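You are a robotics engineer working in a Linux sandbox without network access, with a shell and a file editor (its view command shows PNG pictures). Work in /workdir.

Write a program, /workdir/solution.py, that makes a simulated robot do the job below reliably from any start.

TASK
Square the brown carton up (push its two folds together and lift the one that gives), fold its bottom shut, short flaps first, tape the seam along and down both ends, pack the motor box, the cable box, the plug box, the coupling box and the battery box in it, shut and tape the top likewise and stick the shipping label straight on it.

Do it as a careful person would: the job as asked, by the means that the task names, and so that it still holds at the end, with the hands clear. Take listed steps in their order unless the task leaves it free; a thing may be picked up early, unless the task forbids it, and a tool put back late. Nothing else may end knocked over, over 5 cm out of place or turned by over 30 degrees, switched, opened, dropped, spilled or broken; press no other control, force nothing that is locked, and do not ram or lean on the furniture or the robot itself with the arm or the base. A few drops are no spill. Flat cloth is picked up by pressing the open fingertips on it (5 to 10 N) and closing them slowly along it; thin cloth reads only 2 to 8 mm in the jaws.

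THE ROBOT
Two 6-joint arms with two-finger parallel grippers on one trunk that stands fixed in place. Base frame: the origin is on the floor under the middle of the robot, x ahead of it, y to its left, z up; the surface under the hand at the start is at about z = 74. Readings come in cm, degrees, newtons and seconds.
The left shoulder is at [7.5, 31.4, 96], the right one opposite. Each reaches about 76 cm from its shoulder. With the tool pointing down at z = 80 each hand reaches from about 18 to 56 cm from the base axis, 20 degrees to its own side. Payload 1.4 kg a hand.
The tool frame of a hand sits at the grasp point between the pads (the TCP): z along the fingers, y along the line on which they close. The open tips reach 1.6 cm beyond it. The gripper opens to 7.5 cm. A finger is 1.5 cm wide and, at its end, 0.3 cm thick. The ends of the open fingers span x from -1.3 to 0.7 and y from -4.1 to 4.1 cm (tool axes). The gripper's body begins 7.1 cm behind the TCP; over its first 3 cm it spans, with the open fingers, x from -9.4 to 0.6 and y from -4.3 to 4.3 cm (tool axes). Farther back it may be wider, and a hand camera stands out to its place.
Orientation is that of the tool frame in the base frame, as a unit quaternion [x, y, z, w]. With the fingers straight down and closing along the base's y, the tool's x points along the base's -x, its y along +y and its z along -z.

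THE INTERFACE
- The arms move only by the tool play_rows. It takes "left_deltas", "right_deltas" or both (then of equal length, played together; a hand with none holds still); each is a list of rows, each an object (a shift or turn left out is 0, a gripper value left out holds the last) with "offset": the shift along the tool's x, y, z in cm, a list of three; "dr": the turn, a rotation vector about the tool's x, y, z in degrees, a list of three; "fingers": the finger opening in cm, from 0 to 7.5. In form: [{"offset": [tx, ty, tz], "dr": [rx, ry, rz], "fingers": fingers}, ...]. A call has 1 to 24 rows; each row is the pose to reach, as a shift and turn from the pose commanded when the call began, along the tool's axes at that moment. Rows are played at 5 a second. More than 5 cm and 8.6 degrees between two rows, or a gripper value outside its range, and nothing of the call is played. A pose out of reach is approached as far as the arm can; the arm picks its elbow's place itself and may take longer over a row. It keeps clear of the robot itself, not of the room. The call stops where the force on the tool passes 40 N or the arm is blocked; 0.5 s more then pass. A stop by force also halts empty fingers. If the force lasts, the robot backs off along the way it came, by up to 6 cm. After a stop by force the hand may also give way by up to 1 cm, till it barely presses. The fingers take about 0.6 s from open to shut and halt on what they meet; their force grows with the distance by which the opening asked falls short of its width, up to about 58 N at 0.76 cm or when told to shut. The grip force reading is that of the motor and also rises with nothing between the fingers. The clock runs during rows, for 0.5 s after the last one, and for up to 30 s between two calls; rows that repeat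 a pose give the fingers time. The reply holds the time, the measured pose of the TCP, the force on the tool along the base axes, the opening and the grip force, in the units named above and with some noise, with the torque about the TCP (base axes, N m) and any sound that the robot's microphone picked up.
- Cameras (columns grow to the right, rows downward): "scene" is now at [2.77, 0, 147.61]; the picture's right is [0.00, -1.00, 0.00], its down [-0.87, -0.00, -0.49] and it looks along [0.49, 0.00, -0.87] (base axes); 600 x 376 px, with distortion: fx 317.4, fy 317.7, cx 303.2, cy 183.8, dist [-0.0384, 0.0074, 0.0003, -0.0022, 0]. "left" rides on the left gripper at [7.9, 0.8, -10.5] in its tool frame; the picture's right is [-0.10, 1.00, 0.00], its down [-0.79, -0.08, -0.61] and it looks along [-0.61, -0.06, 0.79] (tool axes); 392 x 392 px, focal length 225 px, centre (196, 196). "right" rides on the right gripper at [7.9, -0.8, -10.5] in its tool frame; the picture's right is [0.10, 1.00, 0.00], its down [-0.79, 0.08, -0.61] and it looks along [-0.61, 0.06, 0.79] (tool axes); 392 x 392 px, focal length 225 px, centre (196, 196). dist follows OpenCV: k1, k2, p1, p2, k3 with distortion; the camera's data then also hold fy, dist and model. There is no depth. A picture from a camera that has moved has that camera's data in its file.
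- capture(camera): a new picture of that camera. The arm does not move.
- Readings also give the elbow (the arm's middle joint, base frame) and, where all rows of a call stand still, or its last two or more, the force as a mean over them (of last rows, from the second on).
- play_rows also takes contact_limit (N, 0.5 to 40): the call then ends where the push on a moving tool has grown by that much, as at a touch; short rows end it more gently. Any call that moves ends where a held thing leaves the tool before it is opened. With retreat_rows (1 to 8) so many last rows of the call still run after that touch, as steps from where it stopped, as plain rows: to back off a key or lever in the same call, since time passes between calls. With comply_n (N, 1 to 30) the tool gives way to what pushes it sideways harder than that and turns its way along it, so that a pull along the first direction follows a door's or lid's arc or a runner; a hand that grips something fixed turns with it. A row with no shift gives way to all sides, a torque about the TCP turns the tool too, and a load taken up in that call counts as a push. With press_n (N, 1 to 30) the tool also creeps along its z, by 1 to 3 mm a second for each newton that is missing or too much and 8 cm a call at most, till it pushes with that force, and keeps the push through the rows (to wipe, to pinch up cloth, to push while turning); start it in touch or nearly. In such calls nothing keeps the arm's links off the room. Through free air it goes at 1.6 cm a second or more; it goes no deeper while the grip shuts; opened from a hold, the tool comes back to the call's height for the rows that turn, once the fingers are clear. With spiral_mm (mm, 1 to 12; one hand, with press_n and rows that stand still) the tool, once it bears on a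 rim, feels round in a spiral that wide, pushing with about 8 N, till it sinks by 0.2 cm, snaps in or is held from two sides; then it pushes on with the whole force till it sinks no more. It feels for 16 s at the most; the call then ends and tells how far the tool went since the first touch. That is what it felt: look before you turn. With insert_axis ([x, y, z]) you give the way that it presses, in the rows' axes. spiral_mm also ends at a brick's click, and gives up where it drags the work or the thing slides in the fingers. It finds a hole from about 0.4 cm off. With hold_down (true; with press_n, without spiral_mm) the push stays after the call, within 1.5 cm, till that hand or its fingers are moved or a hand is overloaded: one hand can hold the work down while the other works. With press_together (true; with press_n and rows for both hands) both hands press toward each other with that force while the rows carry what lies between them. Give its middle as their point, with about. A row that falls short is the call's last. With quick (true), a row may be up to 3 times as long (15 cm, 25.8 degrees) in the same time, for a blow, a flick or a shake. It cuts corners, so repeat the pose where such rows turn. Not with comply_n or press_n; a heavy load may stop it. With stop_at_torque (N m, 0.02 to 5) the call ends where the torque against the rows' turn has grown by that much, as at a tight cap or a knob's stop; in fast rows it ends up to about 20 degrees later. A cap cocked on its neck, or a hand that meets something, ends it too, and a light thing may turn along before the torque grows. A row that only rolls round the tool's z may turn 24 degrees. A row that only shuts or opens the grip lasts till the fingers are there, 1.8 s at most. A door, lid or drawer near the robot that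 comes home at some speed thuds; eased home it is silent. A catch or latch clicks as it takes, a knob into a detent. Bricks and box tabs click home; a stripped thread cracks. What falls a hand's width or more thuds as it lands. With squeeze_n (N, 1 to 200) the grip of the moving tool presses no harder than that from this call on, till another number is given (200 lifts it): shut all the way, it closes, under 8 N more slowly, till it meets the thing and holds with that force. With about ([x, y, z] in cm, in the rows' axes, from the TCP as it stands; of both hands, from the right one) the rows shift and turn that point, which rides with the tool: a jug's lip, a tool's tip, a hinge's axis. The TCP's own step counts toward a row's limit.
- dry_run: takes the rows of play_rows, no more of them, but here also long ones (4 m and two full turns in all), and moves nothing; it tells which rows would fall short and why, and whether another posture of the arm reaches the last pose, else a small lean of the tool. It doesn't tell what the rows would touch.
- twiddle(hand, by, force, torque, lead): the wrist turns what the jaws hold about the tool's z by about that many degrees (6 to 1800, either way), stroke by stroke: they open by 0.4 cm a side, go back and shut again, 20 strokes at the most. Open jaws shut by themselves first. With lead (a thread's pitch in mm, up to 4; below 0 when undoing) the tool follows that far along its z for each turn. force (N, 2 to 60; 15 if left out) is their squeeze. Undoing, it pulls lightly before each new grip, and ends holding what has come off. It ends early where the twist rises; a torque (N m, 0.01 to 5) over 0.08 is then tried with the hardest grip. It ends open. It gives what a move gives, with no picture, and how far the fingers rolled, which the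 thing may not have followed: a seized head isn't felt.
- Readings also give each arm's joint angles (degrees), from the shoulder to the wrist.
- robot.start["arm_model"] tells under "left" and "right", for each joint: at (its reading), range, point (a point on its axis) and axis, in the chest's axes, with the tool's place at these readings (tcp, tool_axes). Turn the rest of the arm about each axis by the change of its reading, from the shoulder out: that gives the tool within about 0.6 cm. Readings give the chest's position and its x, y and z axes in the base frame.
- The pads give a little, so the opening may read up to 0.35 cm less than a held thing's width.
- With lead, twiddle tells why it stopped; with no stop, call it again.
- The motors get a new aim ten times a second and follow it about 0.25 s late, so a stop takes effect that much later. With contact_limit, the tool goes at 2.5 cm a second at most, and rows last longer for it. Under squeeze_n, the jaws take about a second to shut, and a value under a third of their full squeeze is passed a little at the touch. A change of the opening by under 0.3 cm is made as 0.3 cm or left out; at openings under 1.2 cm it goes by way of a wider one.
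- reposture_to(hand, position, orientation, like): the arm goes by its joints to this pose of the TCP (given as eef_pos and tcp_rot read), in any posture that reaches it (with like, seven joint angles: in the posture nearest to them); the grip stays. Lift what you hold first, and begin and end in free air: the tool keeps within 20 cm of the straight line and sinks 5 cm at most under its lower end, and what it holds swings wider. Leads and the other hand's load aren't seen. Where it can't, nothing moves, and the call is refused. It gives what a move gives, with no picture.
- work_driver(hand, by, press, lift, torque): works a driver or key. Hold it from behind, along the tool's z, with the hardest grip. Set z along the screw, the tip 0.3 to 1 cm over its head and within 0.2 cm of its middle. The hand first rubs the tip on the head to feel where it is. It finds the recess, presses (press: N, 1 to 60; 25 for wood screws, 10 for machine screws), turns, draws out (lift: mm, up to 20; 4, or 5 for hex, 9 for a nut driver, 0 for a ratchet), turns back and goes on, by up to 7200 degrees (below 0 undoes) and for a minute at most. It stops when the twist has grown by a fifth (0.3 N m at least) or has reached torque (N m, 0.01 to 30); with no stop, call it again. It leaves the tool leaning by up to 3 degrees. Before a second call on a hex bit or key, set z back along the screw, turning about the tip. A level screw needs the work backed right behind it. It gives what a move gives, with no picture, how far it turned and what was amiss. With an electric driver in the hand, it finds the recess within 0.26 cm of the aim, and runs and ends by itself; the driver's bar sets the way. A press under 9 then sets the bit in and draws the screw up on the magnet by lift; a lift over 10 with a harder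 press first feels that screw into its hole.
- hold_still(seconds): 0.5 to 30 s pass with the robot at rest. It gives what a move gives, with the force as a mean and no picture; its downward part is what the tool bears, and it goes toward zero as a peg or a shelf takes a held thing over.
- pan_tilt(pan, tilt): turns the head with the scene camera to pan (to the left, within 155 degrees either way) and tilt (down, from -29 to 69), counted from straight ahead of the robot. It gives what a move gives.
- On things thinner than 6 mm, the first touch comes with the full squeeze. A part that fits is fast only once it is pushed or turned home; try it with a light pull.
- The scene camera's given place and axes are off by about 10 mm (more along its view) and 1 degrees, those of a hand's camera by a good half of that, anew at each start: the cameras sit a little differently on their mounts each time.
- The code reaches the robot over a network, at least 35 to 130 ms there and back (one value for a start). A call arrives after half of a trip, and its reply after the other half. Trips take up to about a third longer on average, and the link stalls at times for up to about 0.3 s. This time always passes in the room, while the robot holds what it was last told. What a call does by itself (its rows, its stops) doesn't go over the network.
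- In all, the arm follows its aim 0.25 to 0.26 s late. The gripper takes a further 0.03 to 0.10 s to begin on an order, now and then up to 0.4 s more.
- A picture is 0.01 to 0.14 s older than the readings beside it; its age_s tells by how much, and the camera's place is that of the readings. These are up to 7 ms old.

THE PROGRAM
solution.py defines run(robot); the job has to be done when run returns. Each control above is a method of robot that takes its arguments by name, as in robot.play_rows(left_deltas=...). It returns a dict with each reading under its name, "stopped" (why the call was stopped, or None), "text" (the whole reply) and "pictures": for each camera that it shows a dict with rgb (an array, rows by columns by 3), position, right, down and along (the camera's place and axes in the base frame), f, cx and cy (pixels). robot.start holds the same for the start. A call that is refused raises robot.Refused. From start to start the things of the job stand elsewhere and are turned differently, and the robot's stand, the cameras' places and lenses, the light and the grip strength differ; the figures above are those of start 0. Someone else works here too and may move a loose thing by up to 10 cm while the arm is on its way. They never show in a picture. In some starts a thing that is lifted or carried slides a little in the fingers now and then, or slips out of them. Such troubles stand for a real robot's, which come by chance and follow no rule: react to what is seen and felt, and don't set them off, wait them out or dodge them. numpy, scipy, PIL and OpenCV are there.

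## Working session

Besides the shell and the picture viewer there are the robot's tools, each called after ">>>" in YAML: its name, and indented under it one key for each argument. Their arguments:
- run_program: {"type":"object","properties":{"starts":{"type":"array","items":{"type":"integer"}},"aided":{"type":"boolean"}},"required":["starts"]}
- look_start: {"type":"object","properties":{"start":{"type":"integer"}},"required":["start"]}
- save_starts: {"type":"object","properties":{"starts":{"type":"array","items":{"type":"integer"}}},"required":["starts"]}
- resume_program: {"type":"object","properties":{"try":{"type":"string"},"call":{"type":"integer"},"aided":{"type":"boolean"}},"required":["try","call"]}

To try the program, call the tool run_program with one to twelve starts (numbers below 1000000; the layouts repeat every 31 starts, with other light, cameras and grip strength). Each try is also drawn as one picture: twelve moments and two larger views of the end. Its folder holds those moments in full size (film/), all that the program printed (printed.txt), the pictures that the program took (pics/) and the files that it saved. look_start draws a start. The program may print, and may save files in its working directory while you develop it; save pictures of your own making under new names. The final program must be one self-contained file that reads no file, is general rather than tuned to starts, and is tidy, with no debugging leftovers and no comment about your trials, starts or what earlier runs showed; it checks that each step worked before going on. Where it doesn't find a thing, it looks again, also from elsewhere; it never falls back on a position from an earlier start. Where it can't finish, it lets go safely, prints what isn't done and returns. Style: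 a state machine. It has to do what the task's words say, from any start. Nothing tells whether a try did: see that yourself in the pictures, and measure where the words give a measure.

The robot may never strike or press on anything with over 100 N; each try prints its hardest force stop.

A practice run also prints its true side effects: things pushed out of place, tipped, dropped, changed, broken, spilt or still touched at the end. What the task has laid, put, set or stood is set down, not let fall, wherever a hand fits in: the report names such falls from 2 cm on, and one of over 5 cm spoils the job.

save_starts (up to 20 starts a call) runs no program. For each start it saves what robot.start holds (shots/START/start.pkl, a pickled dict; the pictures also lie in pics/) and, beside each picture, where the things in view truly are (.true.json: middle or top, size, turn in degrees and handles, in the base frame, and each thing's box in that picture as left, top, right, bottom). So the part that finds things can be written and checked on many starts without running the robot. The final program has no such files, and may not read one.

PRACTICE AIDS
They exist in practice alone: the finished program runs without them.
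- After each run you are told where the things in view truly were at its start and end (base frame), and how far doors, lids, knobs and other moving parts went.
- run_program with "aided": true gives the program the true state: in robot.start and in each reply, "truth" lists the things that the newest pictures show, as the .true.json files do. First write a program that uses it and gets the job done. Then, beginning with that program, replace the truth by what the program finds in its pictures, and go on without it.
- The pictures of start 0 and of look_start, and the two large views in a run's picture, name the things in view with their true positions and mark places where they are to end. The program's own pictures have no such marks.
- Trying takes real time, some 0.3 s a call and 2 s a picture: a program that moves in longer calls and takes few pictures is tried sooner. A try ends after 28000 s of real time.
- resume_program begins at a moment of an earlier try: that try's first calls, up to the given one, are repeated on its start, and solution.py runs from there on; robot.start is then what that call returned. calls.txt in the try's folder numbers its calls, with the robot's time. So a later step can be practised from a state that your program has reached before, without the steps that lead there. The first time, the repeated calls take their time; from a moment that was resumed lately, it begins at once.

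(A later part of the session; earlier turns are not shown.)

```bash
cd /workdir && sed -n 381,730p new/job.py
```

```text
        start, stop = stations[0], stations[-1]
        weight = sum(WEIGHT[name] for name in self.packed)
        squeeze, lift = 8 + 0.4 * weight, 0.45 * weight
        keys = ([(start[0] + 3 * Z, *start[1:], 3, 0, 0), (*start, 1.5, 0, 0), (*start, 0, 0, 0), (*start, 0, squeeze, 0)]
                + [(*station, 0, squeeze, lift) for station in stations[1:-1]] + [(*stop, 0, squeeze, 0), (*stop, 0.3, 0, 0), (*stop, 4, 0, 0)])

        def way(h, angle):
            poses, pushes = [], []
            for p, line, spin, clear, inward, upward in keys:
                out = SIDE[h] * line
                R = turn(line, angle + spin) @ tool(np.cross(line, Z) * cos(31) - out * sin(31), -Z - cant * out)
                poses.append(tip(p + out * (half + clear) - 0.55 * np.sign(cant) * R[:, 0], R))
                pushes.append(upward * Z - inward * out)
            return self.rig.rate(h, poses, 0, ["carton", *self.packed]), poses, pushes
        ways = {h: max((way(h, angle) for angle in range(0, 160, 5)), key=first) for h in HANDS}
        return min(w[0] for w in ways.values()), ways

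    def clamp(self, rate, ways):
        rig = self.rig
        if rate < -15:
            raise Trouble("the hands cannot get at the carton's sides")
        self.bench.approach({h: ways[h][1][0] for h in HANDS}, dict.fromkeys(HANDS, 0))
        rig.follow({h: ways[h][1][1:2] for h in HANDS})
        rig.settle(*HANDS)
        for part, step in ((slice(2, 6), 0.5), (slice(6, -2), 0.6), (slice(-2, None), 1.5)):
            rig.follow({h: ways[h][1][part] for h in HANDS}, step=step, deg=2, push={h: ways[h][2][part] for h in HANDS})
            rig.wait(1.5)

    def swing(self, half, start, stop, foot, ahead):
        """Lift the carton off its middle, so that its weight swings it over, and tip it down over the edge that hangs lowest.

        start and stop are stations. That edge ends foot behind the point held; it is first put down farther ahead than that."""
        way, height = np.cross(stop[1], Z), stop[0][2] - TABLE
        arc = [stop[0] + way * (ahead - foot + foot * cos(t) - height * sin(t)) + Z * (foot * sin(t) + height * (cos(t) - 1) + 0.1)
               for t in np.linspace(bearing((height, foot)) - 3, 0, 6)]
        top = vec(*stop[0][:2], TABLE + 21.5)
        rise = [(start[0] * (1 - t) + top * t, *start[1:]) for t in (0, 0.5, 1)]
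        self.clamp(*self.clamping(half, rise + [(p, *stop[1:]) for p in [vec(*arc[0][:2], top[2]), *arc, stop[0]]], 0.2))

    def move_carton(self, place, skew=15):
        """Bring the standing carton to its place, held by its long or its short walls as the arms can, and give its frame.

        Lifted, it also loses a skew. After a failure it is placed more exactly."""
        bench = self.bench

        def plan(C, E, half, line, share):
            frames = [C] + [up(blend(C, E, t), 0.4) for t in np.linspace(0, 1, 5)] + [E]
            clamping = self.clamping(half, [(apply(F, 2 * Z), F[:3, :3] @ line, 0) for F in frames])
            return clamping[0] + 30 * share * (clamping[0] > 0), clamping, E
        for ease in (0.6 if self.failures[self.state] >= 1 and self.state != "pack" else 1, 1, 1.2, 1.4, 1.6):
            C, D = bench.look("carton"), standing(place, bench.stance)
            if near(C, D, 1.5 * ease, 5 * ease) and abs(bench.carton[3] - 90) < skew * ease:
                return C
            holds = (8.9, turn(Z, 90 - bench.carton[3]) @ Y), (12.3, -X)
            _, clamping, E = max((plan(C, blend(C, D, share), *hold, share) for share in (1, 0.75, 0.5) for hold in holds), key=first)
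            self.clamp(*clamping)
            bench.note_carton((*E[:2, 3], bearing(E[:3, 0]), 90, *bench.carton[4:]))
        raise Trouble("the carton does not come to its place")

    def turn_over(self):
        bench = self.bench
        C = bench.look("carton")
        self.swing(12.4, (apply(C, -2.6 * Z), C[:3, 0], 0), (vec(*self.ACROSS[:2], MIDDLE["bottom up"] + 2.8), Y, 0), 8.7, 0)
        bench.note_carton((*self.ACROSS, 95, *OPEN), "bottom up")
        bench.look("carton")
        return "bottom_short"

    def fold(self, C, work, angles, force):
        """Lead flaps through these angles; work gives each hand's flap, its keys and the place along it."""
        paths = {h: flap_path(C, flap, keys, angles, force, along) for h, (flap, keys, along) in work.items()}
        self.rig.follow({h: path[0] for h, path in paths.items()}, step=1.1 if force else 2, push={h: path[1] for h, path in paths.items()})

    def before_flaps(self, C, work):
        """Bring the fingers to the outside of standing flaps."""
        goals = {h: pose(3 * C[:3, :3] @ FLAPS[flap][0]) @ flap_path(C, flap, keys, [-3], 0, along)[0][0] for h, (flap, keys, along) in work.items()}
        self.bench.approach(goals, dict.fromkeys(work, 0))

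    def check_folded(self, work, most=2.5):
        for h, (flap, _, _) in work.items():
            if np.linalg.norm(self.rig.lag(h)) > most:
                raise Trouble("the %s flap does not give" % flap)

    def crease(self, C, work, angle, force, rest):
        """Fold two flaps that face each other to this angle, hold them so that the creases set, and let them come back to rest."""
        self.before_flaps(C, work)
        self.fold(C, work, np.linspace(-3, angle, 12), force)
        self.check_folded(work)
        self.rig.wait(4)
        self.leave_flaps(C, work, angle, rest)

    def leave_flaps(self, C, work, angle, rest):
        self.fold(C, work, np.linspace(angle, rest - 25, 5), 0)
        self.rig.follow({h: [up(back(self.rig.aimed(h), 3), 1.5)] for h in work})
        self.bench.note_flaps(**{flap: rest for flap, _, _ in work.values()})

    def bottom_short(self):
        """The fingers begin with their backs, which grip: between their slippery ends the carton would fold up again."""
        C = self.move_carton(self.ACROSS, 5.5)
        keys = np.array([(0, 7.3, 36, 50, -41), (20, 7.3, 48, 36, -23), (40, 7, 67, 26, 0), (95, 5.5, 0, 33, 0), (150, 5.5, 0, 15, 0)])
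        self.crease(C, {"left": ("near", keys, 0), "right": ("far", keys * (1, 1, -1, 1, -1) + (0, 0, 180, 0, 0), 0)}, 154, 3, 92)
        return "bottom_long"

    def bottom_long(self):
        C = self.move_carton(self.TAPING)
        work = {h: (h, [(0, 7, heading, 60, 0), (90, 7, heading, 42, 0)], 0) for h, heading in (("left", -50), ("right", 90))}
        self.crease(C, work, 92, 5, 54)
        return "tape_bottom"

    def tape(self):
        """Run the gun up the far end, along the seam and down the near end, while the left hand holds the flaps and the carton."""
        bench, rig = self.bench, self.rig
        if self.failures[self.state]:
            with contextlib.suppress(Trouble):
                return self.check_tape()
        self.move_gun(self.gun_ready, 3, 12)
        self.move_carton(self.TAPING)
        bench.pick("right", "gun", self.TAPING_GRIP, 2.1, 200)
        top, drift = up(bench.frame(), LID), np.zeros(3)

        def gun_at(x, z, pitch):
            R = np.column_stack([vec(-cos(pitch), 0, -sin(pitch)), vec(sin(pitch), 0, -cos(pitch)), -Y])
            return top @ pose(vec(x, 0, z) - drift - R @ ROLLER, R) @ bench.hold[2]

        def roll(*keys):
            """A key gives the roller's place along the seam and over the top, the gun's pitch, and the push along and up. Gives the height reached."""
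            rig.follow({"right": [gun_at(*key[:3]) for key in keys]}, step=1, deg=3,
                       push={"right": [top[:3, :3] @ vec(key[3], 0, key[4]) for key in keys]})
            _, aside, height = apply(inv(top) @ rig.now["right"], rig.point["right"])
            drift[1] = np.clip(drift[1] + 0.6 * aside, -1, 1)
            return height

        def left_at(x, y, z, heading, lean):
            return top @ tip((x, y, z), aim(heading, lean))
        bench.approach({"right": gun_at(17, -4, 92), "left": left_at(-7, 0, 8, 0, 35)}, {"left": 7.5})
        bench.regauge((1.5, 10))
        rig.follow({"left": [left_at(-7, 0, z, 0, 35) for z in (4, 0.1, 0)]}, step=1, push={"left": [NONE, -8 * Z, -14 * Z]})
        if rig.lag("left")[2] > 1.5:
            raise Trouble("the flaps do not lie flat")
        bench.note_flaps(**dict(zip(FLAPS, SHUT)))
        roll((15, -5.3, 92, 0, 0))
        rig.settle("right")
        roll((13.6, -5.3, 92, 0, 0), (13.5, -5.3, 92, -7, 0), (13.5, -1.7, 92, -7, 0.7))
        roll((13.5, -1.5, 92, -1.5, 0.7), (13.4, 1.2, 93, -1, 0.7), (12, 1.6, 95, -0.5, 0))
        if abs(roll((11.7, 1.15, 96, -0.5, -7), (8, 1.15, 100, -1, -8), (2, 1.15, 100, -1, -8)) - 1.15) > 1.5:
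            raise Trouble("the roller does not run on the seam")
        rig.follow({"left": [left_at(-7, y, z, 0, 35) for y, z in ((0, 0), (0, 5), (14, 7))]}, step=2, fingers={"left": 7.5})
        roll((-4, 1.15, 120, -1, -8))
        roll((-10.5, 1.15, 148, -1, -7))
        rig.travel({"left": left_at(3, 9, 4, -65, 62)}, {"left": 0})
        rig.follow({"left": [left_at(1, 3, z, -65, 62) for z in (1.5, 0.2, 0)]}, step=1, push={"left": [NONE, NONE, -14 * Z]})
        roll((-11.5, 1.15, 150, -1, -6))
        if not any(roll((-13, 0.8, 150, -0.7 * pull, -3)) < 0.6 for pull in range(1, 7)):
            raise Trouble("the roller does not come over the edge")
        roll((-13.7, -1.2, 150, 0.5, -1), (-13.5, -1.6, 150, 7, -0.5))
        roll((-13.5, -5.1, 150, 8, -0.7))
        roll((-13.5, -5.1, 150, 0, 0), (-16.5, -5, 144, 0, 0), (-22.5, -4, 124, 0, 0))
        rig.follow({"left": [left_at(1, 3, 0, -65, 62), left_at(3, 9, 5, -65, 62)]})
        rig.park("left")
        bench.put(self.gun_ready)
        self.check_tape()

    def check_tape(self):
        bench, eyes = self.bench, self.eyes
        top = up(bench.look("carton"), LID)
        if min(bench.carton[4::2]) < 78 or not eyes.taped(eyes.capture("scene"), apply(top, np.outer(range(-10, 11, 2), X)), top[:3, 1]):
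            raise Trouble("the tape does not hold the whole seam")
        for hand, end in (("left", "near"), ("right", "far")):
            out, distance, _ = FLAPS[end]
            points = apply(top, [out * (distance + 0.2) - depth * Z for depth in (1.3, 2.5, 3.7)])
            if not any(eyes.taped(pic, points, top[:3, 1]) for pic in eyes.views(hand, points[1], 3, top[:3, :3] @ out)):
                raise Trouble("there is no tape down the %s end" % end)

    def tape_bottom(self):
        self.tape()
        return "turn_upright"

    def turn_upright(self):
        bench = self.bench
        C = bench.look("carton")
        D = standing(self.PACKING, "upright")
        self.swing(8.9, (apply(C, (-2.6, 0, -3.2)), C[:3, 1], 0), (apply(D, (2.6, 0, 3.2)), D[:3, 1], 30), 14.8, 3)
        bench.note_carton((*self.PACKING, 90, *OPEN), "upright")
        bench.look("carton")
        return "pack"

    # Packing and closing

    def way_in(self, slot, grip, opening):
        """Poses of the hand, from over the carton down to a slot, that keep it and the box clear of walls and flaps."""
        arm, C = self.rig.arm["left"], self.bench.frame()
        gaps = self.rig.gauge("left", opening)
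        moves = list(itertools.product((-1.5, 0, 1.5), (-1.5, 0, 1.5), (-8, -4, 0, 4), (-5, 0, 5)))
        path = [up(slot @ grip, 2.5), up(slot @ grip, 5)]
        for _ in range(6):
            T = path[-1]
            poses = [pose(T[:3, 3] + C[:3, :3] @ vec(x, y, 2.8), turn(C[:3, 1], pitch) @ turn(C[:3, 0], side) @ T[:3, :3]) for x, y, pitch, side in moves]
            Q, margins = zip(*(arm.ik(T) for T in poses))
            merit = np.minimum(np.minimum(gaps(np.array(Q)).min((1, 2)), np.array(margins) / 6), 2.5) - np.abs(moves) @ (0.03, 0.03, 0.01, 0.01)
            path.append(poses[int(np.argmax(merit))])
        return path[::-1]

    def pack(self):
        """Put the next box in."""
        bench, rig = self.bench, self.rig
        name = next(name for name in BOXES if name not in self.packed)
        C = self.move_carton(self.PACKING)
        if name not in bench.seen:
            bench.look(name)
        if np.all(np.abs(apply(inv(C), bench.place[name][:3, 3])[:2]) < (12, 8.5)):
            return self.note_packed(name, bench.place.pop(name))
        rate, bench.place[name], grip = self.packing_grip(name, bench.place[name])
        if rate < 6:
            if not self.rearrange([name], BOXES.keys() - self.packed, np.array([(*self.PACKING[:2], TABLE, 21)])):
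                raise Trouble("the %s box cannot be got at" % name)
            self.failures["pack"] += 0.2
            return "pack"
        size, (x, y, tilt, _, _) = self.eyes.size[name], self.SLOTS[name]
        edge = vec(0, -np.sign(y) * size[1] / 2, -size[2] / 2)
        slot = pose((x, y + edge[1], FLOOR), turn(X, tilt * np.sign(y))) @ pose(-edge)
        bench.pick("left", name, grip, size[1], 35)
        bench.approach({"left": self.way_in(C @ slot, grip, size[1])[0]}, {})
        path = self.way_in(C @ slot, bench.regauge((1.3, 14)), size[1])
        try:
            rig.follow({"left": path[:-1]})
            rig.settle("left")
            bench.lower(C @ slot)
        finally:
            rig.follow({"left": [T for T in path[::-1] if T[2, 3] > rig.now["left"][2, 3]] or path[:1]}, step=2)
        return self.note_packed(name, C @ pose((x, y, FLOOR + size[2] / 2)))

    def note_packed(self, name, B):
        self.packed.append(name)
        self.room.things[name] = [block(B, self.eyes.size[name])]
        return "pack" if len(self.packed) < len(BOXES) else "top_short"

    def top_short(self):
        C = self.move_carton(self.PACKING)
        work = {"left": ("near", [(0, 6.5, 0, 60, 0), (80, 6, 0, 45, 0), (118, 6, 0, 35, 0)], 0),
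                "right": ("far", [(0, 7, 105, 40, 90), (60, 6, 105, 20, 90), (118, 6, 105, 10, 90)], 0)}
        self.crease(C, work, 116, 3.5, 69)
        return "top_long"

    def top_long(self):
        """The left hand holds both short flaps down, with its fingertips and its camera's housing, till the right flap lies over them."""
        bench, rig = self.bench, self.rig
        C = bench.look("carton")
        right, left = ({h: (h, [(0, 7.5, heading, 65, 0), (90, 7, heading, 45, 0)], along)} for h, heading, along in (("right", 90, 5), ("left", -50, -1)))

        def brace(z, y=3.6):
            return C @ tip((7.8, y, z), aim(0, 49, 5))
        bench.approach({"left": brace(12.7)}, {"left": 0})
        rig.carry("left", point=vec(3, 0, -3))
        rig.follow({"left": [brace(8.7)]}, step=1)
        rig.settle("left")
        rig.follow({"left": [brace(4.7), brace(2.5), brace(2.5)]}, step=1, push={"left": [-3 * Z, -9 * Z, -13 * Z]})
        self.before_flaps(C, right)
        self.fold(C, right, (-3, 8, 20, 35, 48, 60), 7.5)
        self.check_folded(right)
        rig.follow({"left": [brace(3.7), brace(8.7), brace(14.7, 6.6)]})
        rig.carry("left")
        self.fold(C, right, (70, 80, 90), 7)
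        rig.press({"right": -12 * Z})
        bench.note_flaps(right=90, far=90, near=90)
        self.before_flaps(C, left)
        self.fold(C, left, (-3, 8, 20, 35, 50, 65, 80, 91), 7.5)
        self.check_folded(left)
        rig.press(dict.fromkeys(HANDS, -10 * Z))
        rig.wait(3)
        self.leave_flaps(C, {**left, **right}, 91, 52)
        return "tape_top"

    def tape_top(self):
        self.tape()
        return "label"

    def stuck_label(self):
        """The pose of the label in the frame of the carton's top, if it lies there."""
        top = up(self.bench.look("carton"), LID)
        guesses = [(*apply(top, (x, y, 0))[:2], bearing(top[:3, 0])) for x in (0, -3, 3) for y in (-3.7, 0)]
        L = self.eyes.label(self.eyes.capture("scene"), guesses, height=top[2, 3])
        return None if L is None else inv(top) @ L

    def rub(self, top, *points, force=5):
        """Stroke the label with the left fingertips through these points (x, y, z on the carton's top), pressing where z is 0."""
        self.rig.follow({"left": [top @ tip(p, aim(-90, 42)) for p in points]}, step=1.2, push={"left": [-force * Z * (p[2] == 0) for p in points]})

    def label(self):
        """Draw the label off its feeder by its free end, lay it beside the seam and tack its far half down."""
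        bench, rig = self.bench, self.rig
        if self.failures["label"] and self.stuck_label() is not None:
            return "rub_label"
        self.move_carton(self.LABELLING)
        bench.look("carton", "label")

        def grip(heading, roll):
            return tip((-3.7, 0, 0.2), aim(heading, 68, roll))

        def taking(*hold):
            return [bench.place["label"] @ pose((-way, 0, 0.8 * rise)) @ grip(*hold) for way, rise in ((5, 1), (0, 0), (2, 2), (8, 8))]

        def laying(heading, roll):
            points = (-3, 9), (-3, 4.5), (-3.6, 2.5), (-3.9, 0.8), (-6, 1), (-9, 1.5), (-9, 4)
            return [bench.frame() @ tip((x, -3.7, LID + z), aim(heading, 72, roll)) for x, z in points]
        hold = max(itertools.product(range(-20, 25, 5), (-90, 90)),
                   key=lambda hold: rig.rate("right", taking(*hold) + laying(*hold), 0, ["label", "carton"]) - 0.5 * abs(hold[0]))
        bench.pick("right", "label", grip(*hold), 0, 200, vec(-5, 0, 0.8))
        rig.follow({"right": taking(*hold)[2:]}, step=1)
        rig.carry("right", [(0, 0, z, 4) for z in (4, 8)])
        try:
            bench.approach({"right": laying(*hold)[0]}, {})
        except Trouble:
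            bench.look("carton")
            rig.reach({"right": laying(*hold)[0]})
        path, top = laying(*hold), up(bench.frame(), LID)
        rig.follow({"right": path[1:4]}, step=0.7)
        rig.carry("right")
        rig.travel({"left": top @ tip((4.5, -3.7, 4), aim(-90, 42))}, {"left": 0})
        self.rub(top, (4.5, -3.7, 0.5), (4.5, -3.7, 0), (0.5, -3.7, 0), force=6)
        rig.grip("right", 1.2)
        rig.follow({"right": path[4:]}, step=0.8)
        self.rub(top, (0.5, -3.7, 0.01), (0.5, -3.7, 3))
        if self.stuck_label() is None:
            raise Trouble("it is not to be seen on the carton")
        return "rub_label"

    def rub_label(self):
        L = self.stuck_label()
        if L is None:
            raise Trouble("it is not to be seen on the carton")
        top = up(self.bench.frame(), LID)
        x, y = L[:2, 3]
        self.bench.approach({"left": top @ tip((x, y, 4), aim(-90, 42))}, {"left": 0})
        for aside, end in itertools.product((0, -2.6, 2.6), (-5, 5)):
            self.rub(top, (x, y + aside, 1.5), (x, y + aside, 0), (x + end, y + aside, 0), (x + end, y + aside, 1.5))
        L = self.stuck_label()
        if L is None or abs(bearing(L[:3, 0])) > 8 or np.any(np.abs(corners([block(L, LABEL)])[0, :, :2]) > (12.6, 9.3)):
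            print("The label does not lie straight on the carton's top.")
        return "return_gun"

    def return_gun(self):
        self.move_gun(self.gun_home, 2.5, 15)
        return "done"


def run(robot):
    Job(robot).run()
```

```bash
cd /workdir && cat new/eyes.py new/bench.py
```

```text
class Eyes:
    """Finds the things of the job by laying their outlines on the edges in pictures."""
    CARD = "brown tape"
    HEAD_TILT = 58
    SLANT = 0.65  # the flat carton seems to slope away by so many degrees, its near edges being in shade

    # The joints' ranges for looking with a hand, and how far off its aim the target may lie: at ease, and failing that.
    VIEWING = (((-60, -35, 30, -30, 35, -100), (55, 60, 150, 80, 135, 100), 13), ((-50, -20, 30, -30, 12, -110), (50, 65, 140, 82, 120, 110), 21))

    def __init__(self, rig):
        self.rig = rig
        pics = {name: Picture(pic) for name, pic in rig.robot.start["pictures"].items()}
        self.teal = {name: pic.teal for name, pic in pics.items()}
        self.seat = {h: inv(rig.ideal[h].fk(rig.motors[h])) @ pics[h].T for h in HANDS}
        self.mount = {name: np.eye(4) for name in ("scene",) + HANDS}
        self.size = {name: size for name, (size, _) in BOXES.items()}
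        self.table = None

    def capture(self, name):
        """A picture with its camera's true pose; one from a hand also holds the joints' readings."""
        rig = self.rig
        pic = Picture(rig.robot.capture(camera=name)["pictures"][name], self.teal[name])
        if name in HANDS:
            q = rig.ideal[name].ik(pic.T @ inv(self.seat[name]))[0]
            pic.readings = q + rig.give(name, q)
            pic.hand = rig.arm[name].fk(pic.readings + rig.bias[name])
            pic.T = pic.hand @ self.seat[name]
        pic.T = pic.T @ self.mount[name]
        return pic

    def viewpoints(self, hand, target, count, face):
        """Joint angles, as unlike as may be, at which the hand's camera looks past the fingers at a target that faces this way."""
        rig = self.rig
        for low, high, cone in self.VIEWING:
            Q = rig.room.random.uniform(low, high, (150000, 6))
            _, tcp, R = rig.arm[hand].frames(Q)
            line = target - tcp - R @ self.seat[hand][:3, 3]
            way = np.linalg.norm(line, axis=1)
            ahead = R @ self.seat[hand][:3, :3] @ unit((0, -0.3, 1))
            Q = Q[((ahead * line).sum(1) > cos(cone) * way) & (way > 26) & (way < 46) & (line @ face < -(0.45 + 0.15 * face[2]) * way)]
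            Q = Q[rig.gauge(hand, 7.5, alone=False)(Q).min((1, 2)) > 3] if len(Q) else Q
            if len(Q) > 3 * count:
                break
        if not len(Q):
            return []
        chosen = [Q[np.argmin(np.abs(Q - np.median(Q, 0)).sum(1))]]
        while len(chosen) < count:
            chosen.append(Q[np.argmax(np.linalg.norm((Q[:, None] - chosen) * Room.WEIGHT ** 0.5, axis=2).min(1))])
        return chosen

    def views(self, hand, target, count, face=Z):
        """Pictures of the target from the hand's camera, each from elsewhere."""
        rig = self.rig
        ahead = self.viewpoints(hand, target, count, face)
        while ahead:
            rig.travel({hand: ahead.pop(int(np.argmin([np.abs(q - rig.goal[hand]).sum() for q in ahead])))}, {hand: 7.5})
            rig.wait(0.5)
            yield self.capture(hand)

    def calibrate(self):
        """Measure how the cameras sit and how far the joints lie from their readings, on views of the flat carton. Gives its values."""
        rig = self.rig
        self.mount["scene"] = np.eye(4)
        rig.read(rig.robot.pan_tilt(pan=0, tilt=self.HEAD_TILT))
        rig.wait(0.5)
        before = self.capture("scene")
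        place = self.flat_carton(before)
        if place is None:
            raise Trouble("the flat carton is not to be seen")
        pics = []
        for h in HANDS:
            pics += [(h, pic) for pic in self.views(h, vec(*place[:2], TABLE), 7)]
            rig.park(h)
        after = self.capture("scene")
        again = self.flat_carton(after)
        if again is None or np.abs(again - place).max() > 0.5:
            raise Trouble("the carton was moved while it was measured")
        return self.reconcile(place, after, pics)

    def reconcile(self, place, scene, pics):
        """Fit the carton's place and slant, the head camera's error, and each arm's joint errors, foot and camera mount."""
        rig = self.rig

        def arms(x):
            return {h: (v[:6], rig.shift(h, v[:6]) + v[6:9], nudge(v[9:])) for h, v in zip(HANDS, x[12:].reshape(2, 15))}

        def draw(x):
            points = apply(pose((*x[:2], TABLE)) @ nudge(vec(0, 0, *x[3:6], 0)) @ pose((0, 0, -TABLE)), corners(lying_blocks((0, 0, x[2], 2))))
            errors, px = arms(x), [scene.project(points, scene.T @ nudge(x[6:12]))]
            for h, pic in pics:
                bias, shift, mount = errors[h]
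                px.append(pic.project(points, pose(shift) @ rig.ideal[h].fk(pic.readings + bias) @ self.seat[h] @ mount))
            return px
        sights = [(pic, "brown", "table") for pic in [scene] + [pic for _, pic in pics]]
        arm = (0.5, 0.4, 0.6, 2.2, 1.6, 1.7, 0.15, 0.1, 0.1, 0.35, 0.35, 0.7, 0.35, 0.35, 0.45)
        x, misfits = fit(draw, sights, (*place[:3], 0, 0, self.SLANT, *np.zeros(36)), (4, 4, 3, 0.1, 0.2, 0.2, 0.6, 0.6, 1.7, 0.6, 0.6, 0.7) + arm * 2,
                         (40, 40, 30, 20, 12, 8, 5, 4, 3, 3), 3)
        if np.mean([len(m) > 50 and np.median(np.abs(m)) < 1.5 for m in misfits]) < 0.7:
            raise Trouble("the views of the carton do not agree")
        self.mount["scene"] = nudge(x[6:12])
        for h, (bias, shift, self.mount[h]) in arms(x).items():
            rig.correct(h, bias, shift)
        return vec(*x[:3], 2)

    def flat_carton(self, pic):
        """Place, yaw and corner angle of the flat carton, in a picture whose camera is known only roughly."""
        for px in pic.patches("brown", 2000):
            (x, y), sides, angle = cv2.minAreaRect(pic.on_level(px, TABLE + 0.8)[:, :2].astype(np.float32))
            if 35 < max(sides) < 48 and 22 < min(sides) < 33:
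                yaw = wrap(angle + 90 * (sides[0] > sides[1]), 180)
                return vec(x - 8.5 * sin(yaw), y + 8.5 * cos(yaw), yaw, 2)
        return None

    def surroundings(self, pic):
        """Note the table's outline, and give blocks for the white board that stands at its back."""
        self.table = cv2.convexHull(pic.on_level(pic.patches("table")[0], TABLE)[:, :2].astype(np.float32))
        for px in pic.patches("white", 2500):
            p = pic.on_level(px, TABLE)
            foot = p[p[:, 0] < np.percentile(p[:, 0], 1) + 8]
            if foot[:, 0].min() > 55:
                x, (low, high) = np.percentile(foot[:, 0], 3), np.percentile(foot[:, 1], (0, 100))
                return [block(pose((x + 12, (low + high) / 2, TABLE + 15)), (24, high - low, 30))]
        return []

    def inside_table(self, p):
        return cv2.pointPolygonTest(self.table, (float(p[0]), float(p[1])), True)

    def middles(self, pic, colours, height, areas, taken=(), glare=""):
        """Where on the table the patches of these colours lie whose size, in square cm, is in the given range; not in the blocks taken.

        glare names colours that part of a patch may show instead."""
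        for px in pic.patches(colours + glare):
            p = pic.on_level(px.mean(0), height)
            area = len(px) * (apply(inv(pic.T), p)[2] / pic.f[0]) ** 2
            if areas[0] < area < areas[1] and sample(pic.mask(colours), px).sum() > 6:
                if self.inside_table(p) > -2 and not (taken and distances(p, taken).min() < 1):
                    yield tuple((2 * p[:2]).round() / 2)

    def carton(self, pic, shape, guess, spread, angles):
        """The values of the carton's shape near the guess or, failing that, with one of these corner angles anywhere its colour is."""
        sight, reaches = (pic, self.CARD, "table white"), (20, 14, 9, 6, 4, 3, 2, 2)
        score, values = match(sight, shape, [guess], spread, reaches)
        if score < 0.62 and angles:
            guesses = [guess]
            for angle in angles:
                middle = corners(shape(vec(*guess[:3], angle, *guess[4:]))).mean((0, 1))
                guesses += [vec(*(guess[:2] + p - middle[:2]), guess[2] + yaw, angle, *guess[4:])
                            for p in self.middles(pic, self.CARD, middle[2], (200, 2000)) for yaw in (0, -25, 25, -50, 50)]
            score, values = match(sight, shape, guesses, spread, reaches)
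        return values if score > 0.45 else None

    def thing(self, pic, name, near=None, taken=()):
        """The pose of a box, the gun or the label: about the pose near, or else anywhere but in the blocks taken."""
        guesses = None if near is None else [(*near[:2, 3], bearing(near[:3, 0]))]
        if name in BOXES:
            return self.box(pic, name, guesses, taken)
        return self.gun(pic, guesses) if name == "gun" else self.label(pic, guesses, taken)

    def level(self, sight, shape, height, guesses, spread, reaches):
        """How well a thing that lies level at this height fits, and its pose. Seen from a hand, the height may be a little off."""
        spread = (*spread, 0.01 if sight[0].hand is None else 0.3)
        score, values = match(sight, lambda v: shape(flat(*v)), [(*guess, height) for guess in guesses], spread, reaches)
        return (score, flat(*values)) if score and abs(values[3] - height) < 1.5 else (0, None)

    def box(self, pic, name, guesses, taken):
        """Glare may make a box look grey or brown. One that has fallen may lie on another side; then its size is noted anew."""
        size, colour = self.size[name], BOXES[name][1]
        sights = (pic, colour + " grey", "table brown"), (pic, colour + " grey brown tape", "table")

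        def laid(size, *search):
            return max(((*self.level(sight, lambda T: [block(T, size)], TABLE + size[2] / 2, *search), size) for sight in sights), key=first)
        if guesses:
            score, T, _ = laid(size, guesses, (1, 1, 8), (14, 9, 6, 4, 3, 2))
            return T if score > 0.55 else None
        areas = size[0] * size[1] * vec(0.25, 3)
        middles = {p for glare in ("", " grey brown") for p in self.middles(pic, colour, TABLE + 0.7 * size[2], areas, taken, glare)}
        search = [(*p, yaw) for p in middles for yaw in range(0, 180, 30)], (2, 2, 25), (6, 5, 4, 3, 2, 2)
        best = laid(size, *search)
        if best[0] < 0.7:
            sides = [s for s in itertools.permutations(size) if s[2] < 7.5 and (s[0] > s[1]) == (size[0] > size[1])]
            best = max((laid(s, *search) for s in sides), key=lambda found: found[0] + 0.12 * (found[2] == size))
        if best[0] < 0.55:
            return None
        self.size[name] = best[2]
        return best[1]

    def gun(self, pic, guesses):
        if not guesses:
            middles = np.array(list(self.middles(pic, "red", GUN_HEIGHT + 2, (8, 70))))
            pairs = [(hub, bearing(hub - handle) - bearing(HUB - HANDLE)) for hub, handle in itertools.permutations(middles, 2)
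                     if 9 < np.linalg.norm(hub - handle) < 16]
            guesses = [(*(hub - (turn(Z, yaw) @ HUB)[:2]), yaw) for hub, yaw in pairs]
        sight = (pic, "red", "table tape brown orange")
        score, values = match(sight, lambda v: red_parts(flat(*v, GUN_HEIGHT)), guesses, (1.5, 1.5, 6), (14, 9, 6, 4, 3, 2))
        return flat(*values, GUN_HEIGHT) if score > 0.5 else None

    def label(self, pic, guesses, taken=(), height=LABEL_HEIGHT):
        guesses = guesses or [(*p, yaw) for p in self.middles(pic, "paper", height, (35, 130), taken) for yaw in (0, -30, 30, -60, 60)]
        score, T = self.level((pic, "paper", "not paper"), lambda T: [block(T, LABEL)], height, guesses, (2, 2, 20), (8, 6, 4, 3, 2, 2))
        return T if score > 0.5 else None

    def taped(self, pic, points, across):
        """Whether there is tape at all of these points: it shows less blue than the card on either side of it."""
        blue = sample(pic.tint[..., 1], pic.project(points[:, None] + np.outer((-5.5, 5.5, -1.2, 0, 1.2), across)))
        return (blue[:, :2].min(1) - blue[:, 2:].min(1)).min() > 0.12

    def held(self, hand, name, grip):
        """The tool's pose in the frame of the box or gun that it holds, which may have slid or turned between the pads."""
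        pic = self.capture(hand)
        sight = (pic, "orange tape yellow", "not orange tape yellow red") if name == "gun" else (pic, BOXES[name][1] + " white", "table brown")

        def shape(values):
            T = pic.hand @ nudge(values) @ inv(grip)
            return disc(T @ pose(HUB), 5.33, 4.8) if name == "gun" else [block(T, self.size[name])]
        guesses = [(0, 0, 0, 0, angle, 0) for angle in (0, -8, 8)]
        score, values = match(sight, shape, guesses, (0.6, 0.15, 0.4, 0.7, 5, 0.7), (30, 20, 12, 8, 5, 3, 3))
        return grip @ inv(nudge(values)) if score > 0.35 else None


class Bench:
    """Keeps track of the things on the table, picks them up and sets them down."""
    LOOKOUTS = {"left": ((35, 35), (55, 35), (60, 12), (30, 12)), "right": ((38, -38), (62, -35), (50, -12))}

    def __init__(self, robot):
        self.rig = Rig(robot)
        self.eyes = Eyes(self.rig)
        self.room = self.rig.room
        self.place, self.seen = {}, []
        self.hold = None
        self.stance, self.carton = "lying", None

    def blocks(self, name, T):
        return [block(T, self.eyes.size[name])] if name in BOXES else gun_blocks(T) if name == "gun" else feeder_blocks(T)

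    def note(self, name, T):
        self.place[name] = T
        self.room.things[name] = self.blocks(name, T)

    def shape(self, values):
        return lying_blocks(values) if self.stance == "lying" else standing_blocks(values, self.stance)

    def note_carton(self, values, stance=None):
        self.stance, self.carton = stance or self.stance, vec(*values)
        self.room.things["carton"] = self.shape(self.carton)

    def note_flaps(self, **angles):
        self.note_carton([*self.carton[:4]] + [angles.get(flap, now) for flap, now in zip(FLAPS, self.carton[4:])])

    def frame(self):
        return lying(*self.carton) if self.stance == "lying" else standing(self.carton, self.stance)

    def spot(self, pic, name, anywhere=True):
        """Look for a thing in the picture, first where it was, and note it if it is there."""
        if name == "carton":
            spread, angles = ((3, 3, 8, 20), (85, 45, 5)) if self.stance == "lying" else ((3, 3, 8, 2) + (8,) * 4, (self.carton[3],))
            values = self.eyes.carton(pic, self.shape, self.carton, spread, angles * anywhere)
            if values is not None:
                self.note_carton(values)
            return values is not None
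        T = self.eyes.thing(pic, name, self.place[name]) if name in self.place else None
        if T is None and anywhere:
            T = self.eyes.thing(pic, name, taken=self.room.blocks(("table", "trunk", "unknown", name)))
        if T is not None:
            self.note(name, T)
        return T is not None

    def look(self, *names):
        """Look over the table with the arms aside. What the head misses of the things named, a hand looks for."""
        self.rig.park()
        pic = self.eyes.capture("scene")
        self.seen = [name for name in dict.fromkeys(("carton", *names, *self.place)) if self.spot(pic, name)]
        for name in (name for name in names if name not in self.seen):
            hand = "right" if name in ("gun", "label") else "left"
            last = self.frame() if name == "carton" else self.place.get(name)
            targets = ([] if last is None else [last[:2, 3]]) + list(self.LOOKOUTS[hand])
            views = (pic for p in targets for pic in self.eyes.views(hand, vec(*p, TABLE + 3), 2))
            if not any(self.spot(pic, name) for pic in views):
                raise Trouble("the %s is not to be seen" % name)
        return self.frame()

    def approach(self, goals, fingers):
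        """Bring the hands near the carton, and see that it is still where it was."""
        before, C = self.carton, self.frame()
        self.rig.reach(goals, fingers)
        if not self.spot(self.eyes.capture("scene"), "carton", False) or not near(C, self.frame(), 1.1, 5):
            raise Trouble("the carton is no longer where it was")
        self.note_carton(before)

    def confirm(self, hand, name):
        """The pose of a thing as a hand sees it from near by; it must still be about where it was."""
        before = self.place[name]
        if not self.spot(self.eyes.capture(hand), name) or not near(before, self.place[name], 2, 15):
            raise Trouble("the %s is no longer where it was" % name)
        return self.place[name]

    def pick(self, hand, name, grip, width, squeeze, way=None):
        """Grip a thing after a close look. grip is the tool's pose in the thing's frame, way the shift from which it comes in."""
        rig = self.rig
        way = -7 * grip[:3, 2] if way is None else way
        opening = min(width + 3.3, 7.5) if width else 5.5
        rig.reach({hand: self.place[name] @ pose(way) @ grip}, {hand: opening})
        T = self.confirm(hand, name)
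        rig.follow({hand: [T @ pose(0.55 * way) @ grip]})
        rig.settle(hand)
        rig.follow({hand: [T @ grip]}, step=1)
        rig.grip(hand, 0, 6, squeeze_n=squeeze)
        if abs(rig.opening[hand] + 0.1 - width) > 0.55:
            rig.grip(hand, opening)
            rig.follow({hand: [T @ pose(way) @ grip]})
            raise Trouble("the fingers have missed the %s" % name)
        if width:
            del self.room.things[name]
            self.carry(hand, name, grip, self.place.pop(name))
            rig.follow({hand: [up(T @ grip, 0.8), up(T @ pose(0.3 * way) @ grip, 3)]}, step=1)

    def carry(self, hand, name, grip, source):
        self.hold = (hand, name, grip, source)
        balls, centre, point = (GUN_BALLS, 2.5 * X, ROLLER) if name == "gun" else (box_balls(self.eyes.size[name]), NONE, NONE)
        B = inv(grip)
        self.rig.carry(hand, placed(B, balls), WEIGHT[name], apply(B, centre), apply(B, point))

    def regauge(self, most):
        """See how the thing sits in the fingers now, and give that grip. It may have moved by most (cm, degrees)."""
        hand, name, grip, source = self.hold
        seen = self.eyes.held(hand, name, grip)
        if seen is not None:
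            self.carry(hand, name, seen, source)
            if not near(grip, seen, *most):
                raise Trouble("the %s has slid in the fingers" % name)
        return self.hold[2]

    def lower(self, T):
        """Set the held thing down at T, from just above, and open the fingers a little."""
        rig = self.rig
        hand, name, grip, _ = self.hold
        rig.follow({hand: [up(T @ grip, 1.2)]}, step=1)
        rig.settle(hand)
        rig.follow({hand: [T @ grip]}, step=0.4)
        rig.carry(hand)
        rig.press({hand: -Z})
        self.hold = None
        rig.grip(hand, rig.opening[hand] + 0.9)

    def put(self, T):
        """Set the held thing down on the table."""
        rig = self.rig
        hand, name, grip, _ = self.hold
        rig.travel({hand: up(T @ pose(-2 * grip[:3, 2]) @ grip, 3)})
        self.lower(T)
        self.note(name, T)
        rig.grip(hand, rig.opening[hand] + 1.5, 2)
        rig.follow({hand: [back(T @ grip, 6)]})

    def let_go(self):
        """After trouble: take the empty hands away, then set down what is held."""
        rig = self.rig
        empty = [h for h in HANDS if not self.hold or h != self.hold[0]]
        for h in empty:
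            rig.carry(h)
            rig.grip(h, max(rig.opening[h], 1.5), 2)
            rig.back_off(h)
        if not self.hold:
            return rig.park()
        hand, name, _, source = self.hold
        rig.back_off(hand)
        with contextlib.suppress(Trouble):
            rig.park(*empty)
        if rig.opening[hand] > 1:
            self.put(source)
        self.hold = None
        self.note(name, source)
        self.let_go()
```

```bash
cd /workdir && cat new/dev.py && cat ck.py && cat new/model.py
```

```text
# ---- development only ----
import pickle, glob, io, time, traceback
np.set_printoptions(precision=1, suppress=True, linewidth=170)
import builtins
def print(*a, **k):
    s = ' '.join(str(x) for x in a)
    with open('log.txt', 'a') as f: f.write(s + '\n')
    if s[0] == '[': builtins.print(s.split(' cpu')[0].replace(' t=', '/')[1:].replace('] ', ' '), end='; ')
    elif s[0] != ' ' or '!!' in s: builtins.print(s)
class Proxy:
    def __init__(s, robot):
        s._r, s.n, s.t, s.truth, s.last = robot, 0, robot.start.get('time_s', 0), {}, robot.start
    def __getattr__(s, k):
        f = getattr(s._r, k)
        if k in ('start', 'Refused'): return f
        def call(**a):
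            try: r = f(**a)
            except s._r.Refused as e:
                print('   !! after call', s.n, k, 'refused:', str(e)[:200]); raise
            s.n += 1
            s.t = r.get('time_s', s.t)
            if 'left_force' in r: s.last = r
            if r.get('pictures'): s.truth = {t['name']: t for t in r.get('truth') or []}
            if r.get('stopped'): print('   !! call', s.n, 'stopped:', r['stopped'])
            if any('out of reach' in k for k in r): print('   !! call', s.n, 'short', {h: (vec(*r[h + '_joint angles']).round(), vec(*r[h + '_eef_pos'])) for h in HANDS if h + '_deltas' in a})
            h = str(r.get('heard', ''))
            if h.replace('rip', '').replace('snap', '').strip(', '): print('   !! call', s.n, 'heard', h[:80])
            return r
        return call
class Pick(pickle.Pickler):
    def persistent_id(s, o):
        if isinstance(o, Proxy): return 'robot'
        if isinstance(o, type) and o.__name__ in ('Job', 'Bench', 'Rig', 'Room', 'Eyes', 'Arm'): return o.__name__
def dump(job):
    b = io.BytesIO(); Pick(b, 4).dump(job); return b.getvalue()
def undump(data, robot):
    class U(pickle.Unpickler):
        def persistent_load(s, k): return robot if k == 'robot' else globals()[k]
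    return U(io.BytesIO(data)).load()
def key(r): return np.array([r['time_s'] / 3, *r['left_joint angles'], *r['right_joint angles']])
def checkpoint(job, tag):
    job.rig.wait(0.5); r = job.rig.robot
    with open('log3.pkl', 'ab') as f: pickle.dump((key(r.last), r.n, dump(job)), f)
    print('[%d t=%.0f] %s' % (r.n, r.t, tag), flush=True)
def restore(robot):
    best = (0.25, None)
    for p in sorted(glob.glob('/workdir/runs/*/log3.pkl'))[::-1][:40]:
        with open(p, 'rb') as f:
            while True:
                try: k, n, data = pickle.load(f)
                except EOFError: break
                d = np.abs(k - key(robot.start)).max()
                if d < best[0] - 1e-9: best = (d, n, data)
    robot.n = best[1]
    with open('log3.pkl', 'ab') as f: pickle.dump((key(robot.start), *best[1:]), f)
    return undump(best[2], robot)
def true_carton(T):
    th = 90; B = 'brown carton '
    for s in ('left', 'right', 'back'):
        if B + s + ' wall' in T: th = T[B + s + ' wall']['now']; th = 180 - th if s == 'back' else th
    d, n = vec(-cos(th), sin(th), 0), vec(sin(th), cos(th), 0)
    a, b = [], []
    for s, w in {'front': -8.5 * d - 0.15 * Y, 'back': 8.5 * d + 0.15 * Y, 'left': 12 * X + 0.17 * n, 'right': -12 * X - 0.17 * n}.items():
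        k = B + s + ' wall' if s != 'front' else B[:-1]
        if k in T: a.append(w); b.append(T[k]['centre'])
        for e, sg in (('top', 1), ('bottom', -1)):
            k = B + s + ' ' + e + ' flap'
            if k in T: a.append(w + Z * sg * (4.7 if s in ('left', 'right') else 5.1)); b.append(T[k]['pivot'])
    a, b = np.array(a), np.array(b, float)
    if len(a) < 3 or np.linalg.svd(a - a.mean(0))[1][1] < 1: return None, th
    R = Rot.align_vectors(b - b.mean(0), a - a.mean(0))[0].as_matrix()
    return pose(b.mean(0) - R @ a.mean(0), R), th
def diff(b, name):
    T = b.rig.robot.truth
    if name == 'carton':
        F, th = true_carton(T); C = b.frame(); s = 'carton %s' % b.carton.round(0).astype(int)
        if F is not None: s += ' e%s %.0f tilt%.0f th%.0f' % (C[:3, 3] - F[:3, 3], wrap(bearing(C[:3, 0]) - bearing(F[:3, 0]), 180), np.degrees(np.arccos(np.abs(F[2, :3]).max().clip(0, 1))), th)
        return s + ' ' + ' '.join('%s%.0f' % (''.join(w[0] for w in n.split()[2:4]), t['now']) for n, t in sorted(T.items()) if n.endswith('flap') and abs(t['now']) > 4)
    t = T.get({'gun': 'red tape gun', 'label': 'shipping label'}.get(name, name + ' box')); P = b.place[name]
    s = '%s(%.0f %.0f %.0f)' % (name[:4], *P[:2, 3], bearing(P[:3, 0]))
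    return s + ('e(%.1f %.1f %.1f %.0f)' % (*(P[:3, 3] - t['centre']), wrap(bearing(P[:3, 0]) - t['yaw'], 90)) if t else '')
SCORES = []; _match = match
def match(*a):
    r = _match(*a); SCORES.append(r[0]); return r
_spot = Bench.spot
def spot(b, pic, name, anywhere=True):
    ok = _spot(b, pic, name, anywhere); hand = pic.hand is not None
    s = (diff(b, name) if ok else name + ' UNSEEN') + ' q%.2f' % max(SCORES or [0]); SCORES.clear()
    last = globals().setdefault('LAST', {})
    now = (ok, hand, (b.carton[:3] if name == 'carton' else b.place[name][:2, 3]) if ok else 0)
    if name not in last or last[name][:2] != now[:2] or np.abs(last[name][2] - now[2]).max() > 0.5 or name == 'carton' and anywhere:
        print('   %d%s %s' % (b.rig.robot.n, 'H' if hand else 's', s))
    last[name] = now
    with open('sights.pkl', 'ab') as f: pickle.dump((b.rig.robot.n, name, ok, pic.T, b.stance, b.carton, dict(b.place)), f)
    return ok
Bench.spot = spot
_held = Eyes.held
def held(e, hand, name, grip):
    g = _held(e, hand, name, grip)
    print('   %d held' % e.rig.robot.n, name, '-' if g is None else '%s %s' % ((inv(g) @ grip)[:3, 3], rotvec((inv(g) @ grip)[:3, :3])), 'q%.2f' % max(SCORES)); SCORES.clear()
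    return g
Eyes.held = held
def show(g, tag='', hands=HANDS):
    print('   %d' % g.robot.n, tag, ' | '.join('%s %s lag%s F%s' % (h[0], apply(g.now[h], g.point[h]), g.lag(h), vec(*g.robot.last[h + '_force']).round()) for h in hands))
def run(robot):
    robot = Proxy(robot)
    job = restore(robot) if robot.t > 0 else Job(robot)
    globals().get('patch', lambda job: None)(job)
    step = Job.step
    class Stop(Exception): pass
    def stepped(job):
        checkpoint(job, job.state + ' cpu%.0f' % time.process_time())
        if job.state == STOP or sum(int(v) for v in job.failures.values()) >= before + MAXFAIL: raise Stop
        step(job)
    before = sum(int(v) for v in job.failures.values())
    Job.step = stepped
    try: job.run()
    except Stop: pass
_play = Rig.play
def play(g, commands, fingers=None, **o):
    _play(g, commands, fingers, **o)
    with open('moves.pkl', 'ab') as f:
        for h, c in commands.items(): pickle.dump(dict(n=g.robot.n, h=h, rows=np.array(c), motors=g.motors[h], goal=g.goal[h], angles=g.angles[h], slack=g.slack[h], trim=g.trim[h], push=g.push[h], load=g.load[h][0], lag=g.lag(h), F=g.robot.last[h + '_force']), f)
Rig.play = play
_taped = Eyes.taped
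def taped(e, pic, points, across):
    blue = sample(pic.tint[..., 1], pic.project(points[:, None] + np.outer((-5.5, 5.5, -1.2, 0, 1.2), across)))
    print('   %d taped' % e.rig.robot.n, (100 * (blue[:, :2].min(1) - blue[:, 2:].min(1))).round())
    return _taped(e, pic, points, across)
Eyes.taped = taped
_stuck = Job.stuck_label
def stuck(j):
    L = _stuck(j); T = j.rig.robot.truth; t = T.get('shipping label'); F = true_carton(T)[0]
    print('   %d label' % j.rig.robot.n, None if L is None else (L[:2, 3], round(bearing(L[:3, 0]), 1)), 'q%.2f' % max(SCORES or [0]), t and F is not None and (apply(inv(F), vec(*t['centre'])), round(wrap(t['yaw'] - bearing(F[:3, 0]), 90), 1))); SCORES.clear()
    return L
Job.stuck_label = stuck
"""load a checkpointed Job offline: job = load('095_start34', 'tape_bottom')"""
from nt import *
import io, glob
def jobs(run):
    class U(pickle.Unpickler):
        def persistent_load(s, k): return None if k == 'robot' else globals()[k]
    out = []
    with open(glob.glob('runs/%s*/log3.pkl' % run)[0], 'rb') as f:
        while True:
            try: k, n, data = pickle.load(f)
            except EOFError: return out
            out.append((n, U(io.BytesIO(data)).load()))
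def load(run, state, i=0): return [j for n, j in jobs(run) if j.state == state or n == state][i]


# The carton's frame lies at its middle, with x along the long walls. Flaps are listed in the order of FLAPS.
FLAPS = {"right": (-Y, 8.7, 5.05), "far": (X, 12.17, 4.65), "left": (Y, 8.7, 5.05), "near": (-X, 12.17, 4.65)}
OPEN, SHUT = (0, 0, 0, 0), (90, 90, 90, 90)
MIDDLE = {"bottom up": TABLE + 13.55, "upright": TABLE + 5.25}
LID, FLOOR = 5.27, -4.45

# Size (along the fingers, across them, height) and colour, in the order of packing.
BOXES = {"motor": ((12.5, 5.2, 4.3), "white"), "cable": ((11.0, 5.5, 3.6), "orange tape"), "plug": ((7.0, 4.8, 3.2), "green"),
         "coupling": ((4.2, 5.2, 4.0), "blue"), "battery": ((3.4, 6.0, 2.6), "yellow")}
WEIGHT = {"motor": 4.6, "cable": 1.8, "plug": 0.85, "coupling": 0.75, "battery": 0.35, "gun": 4.5}

# The gun's frame: x from the handle to the nose, z along the roll's axle, which stands upright on the table.
GUN_HEIGHT = TABLE + 2.9
HUB, HANDLE, ROLLER = vec(3.62, 1.15, 0), vec(-8.72, -1.44, 0), vec(13.9, -4.65, 0)
GUN_BALLS = np.array([(*HUB, 6.0), (9.5, -2.5, 0, 3.2), (13.5, -4.2, 0, 3.2)] + [(x, -1.44, 0, 1.8) for x in (-4, -7.5, -11, -14)])

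# The label's frame: x along it, away from the end that sticks out of the feeder.
LABEL, LABEL_HEIGHT = (11.4, 7.6, 0.02), TABLE + 7.5


def carton_blocks(C, corner, upper, lower):
    """The carton's walls and flaps. corner is the angle between two walls; a flap's angle is 90 when it is shut."""
    d, n = vec(-cos(corner), sin(corner), 0), vec(sin(corner), cos(corner), 0)
    long, short = 8.5 * d + (0.06 + 0.14 * cos(corner)) * Y, 12 * X + 0.17 * cos(corner) * n
    walls = ((-long, -Y, 24.0), (short, n, 17.0), (long, Y, 24.0), (-short, -n, 17.0))
    blocks = []
    for (middle, out, width), (_, _, hinge), angles in zip(walls, FLAPS.values(), zip(upper, lower)):
        along = vec(-out[1], out[0], 0)
        blocks.append(block(C @ pose(middle, np.array([out, along, Z]).T), (0.38, width, 2 * hinge)))
        for end, angle in zip((Z, -Z), angles):
            run, face = end * cos(angle) - out * sin(angle), out * cos(angle) + end * sin(angle)
            blocks.append(block(C @ pose(middle + end * hinge + 4.25 * run, np.array([face, along, run]).T), (0.38, width - 0.6, 8.5)))
    return blocks


def lying(x, y, yaw, corner):
    """The frame of a carton that lies on a long wall, whose middle is at x, y; its top points along yaw."""
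    return flat(x, y, yaw) @ pose((0, -8.5 * cos(corner), 0.39 + 8.5 * sin(corner)), np.column_stack([Y, Z, X]))


def lying_blocks(values):
    return carton_blocks(lying(*values), values[3], OPEN, OPEN)


def standing(values, stance):
    return flat(*values[:3], MIDDLE[stance])


def standing_blocks(values, stance):
    """values: the carton's place and yaw, its corner angle and the angles of its upper flaps."""
    return carton_blocks(standing(values, stance), values[3], values[4:], OPEN if stance == "bottom up" else SHUT)


def box_balls(size):
    a, b, h = vec(*size) / 2 - 1
    return np.array([(x, y, z, 1.3) for x in np.linspace(-a, a, 2 + int(a)) for y in (-b, b) for z in (-h, h)])


def box_pose(values, size):
    return flat(*values[:3], TABLE + size[2] / 2)


def gun_blocks(G):
    return [block(G @ pose(HUB), (10.8, 10.8, 5.8)), block(G @ pose(HANDLE), (12.6, 2.2, 3)), block(G @ pose((12, -3, 0)), (6.5, 5.5, 5.8))]


def disc(T, radius, height):
    """A disc, made of strips."""
    return [block(T @ flat(0, 0, angle, 0), (2 * radius * cos(5), 2 * radius * sin(5), height)) for angle in range(0, 180, 10)]


def red_parts(G):
    """The gun's handle and the face of its hub."""
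    return [block(G @ pose(HANDLE), (12.4, 2.05, 2.6))] + disc(G @ pose(HUB + 2.45 * Z), 3.56, 0.1)


def feeder_blocks(L):
    return [block(L @ pose((2.7, 0, -3.8)), (11, 11.5, 7.5))]
```

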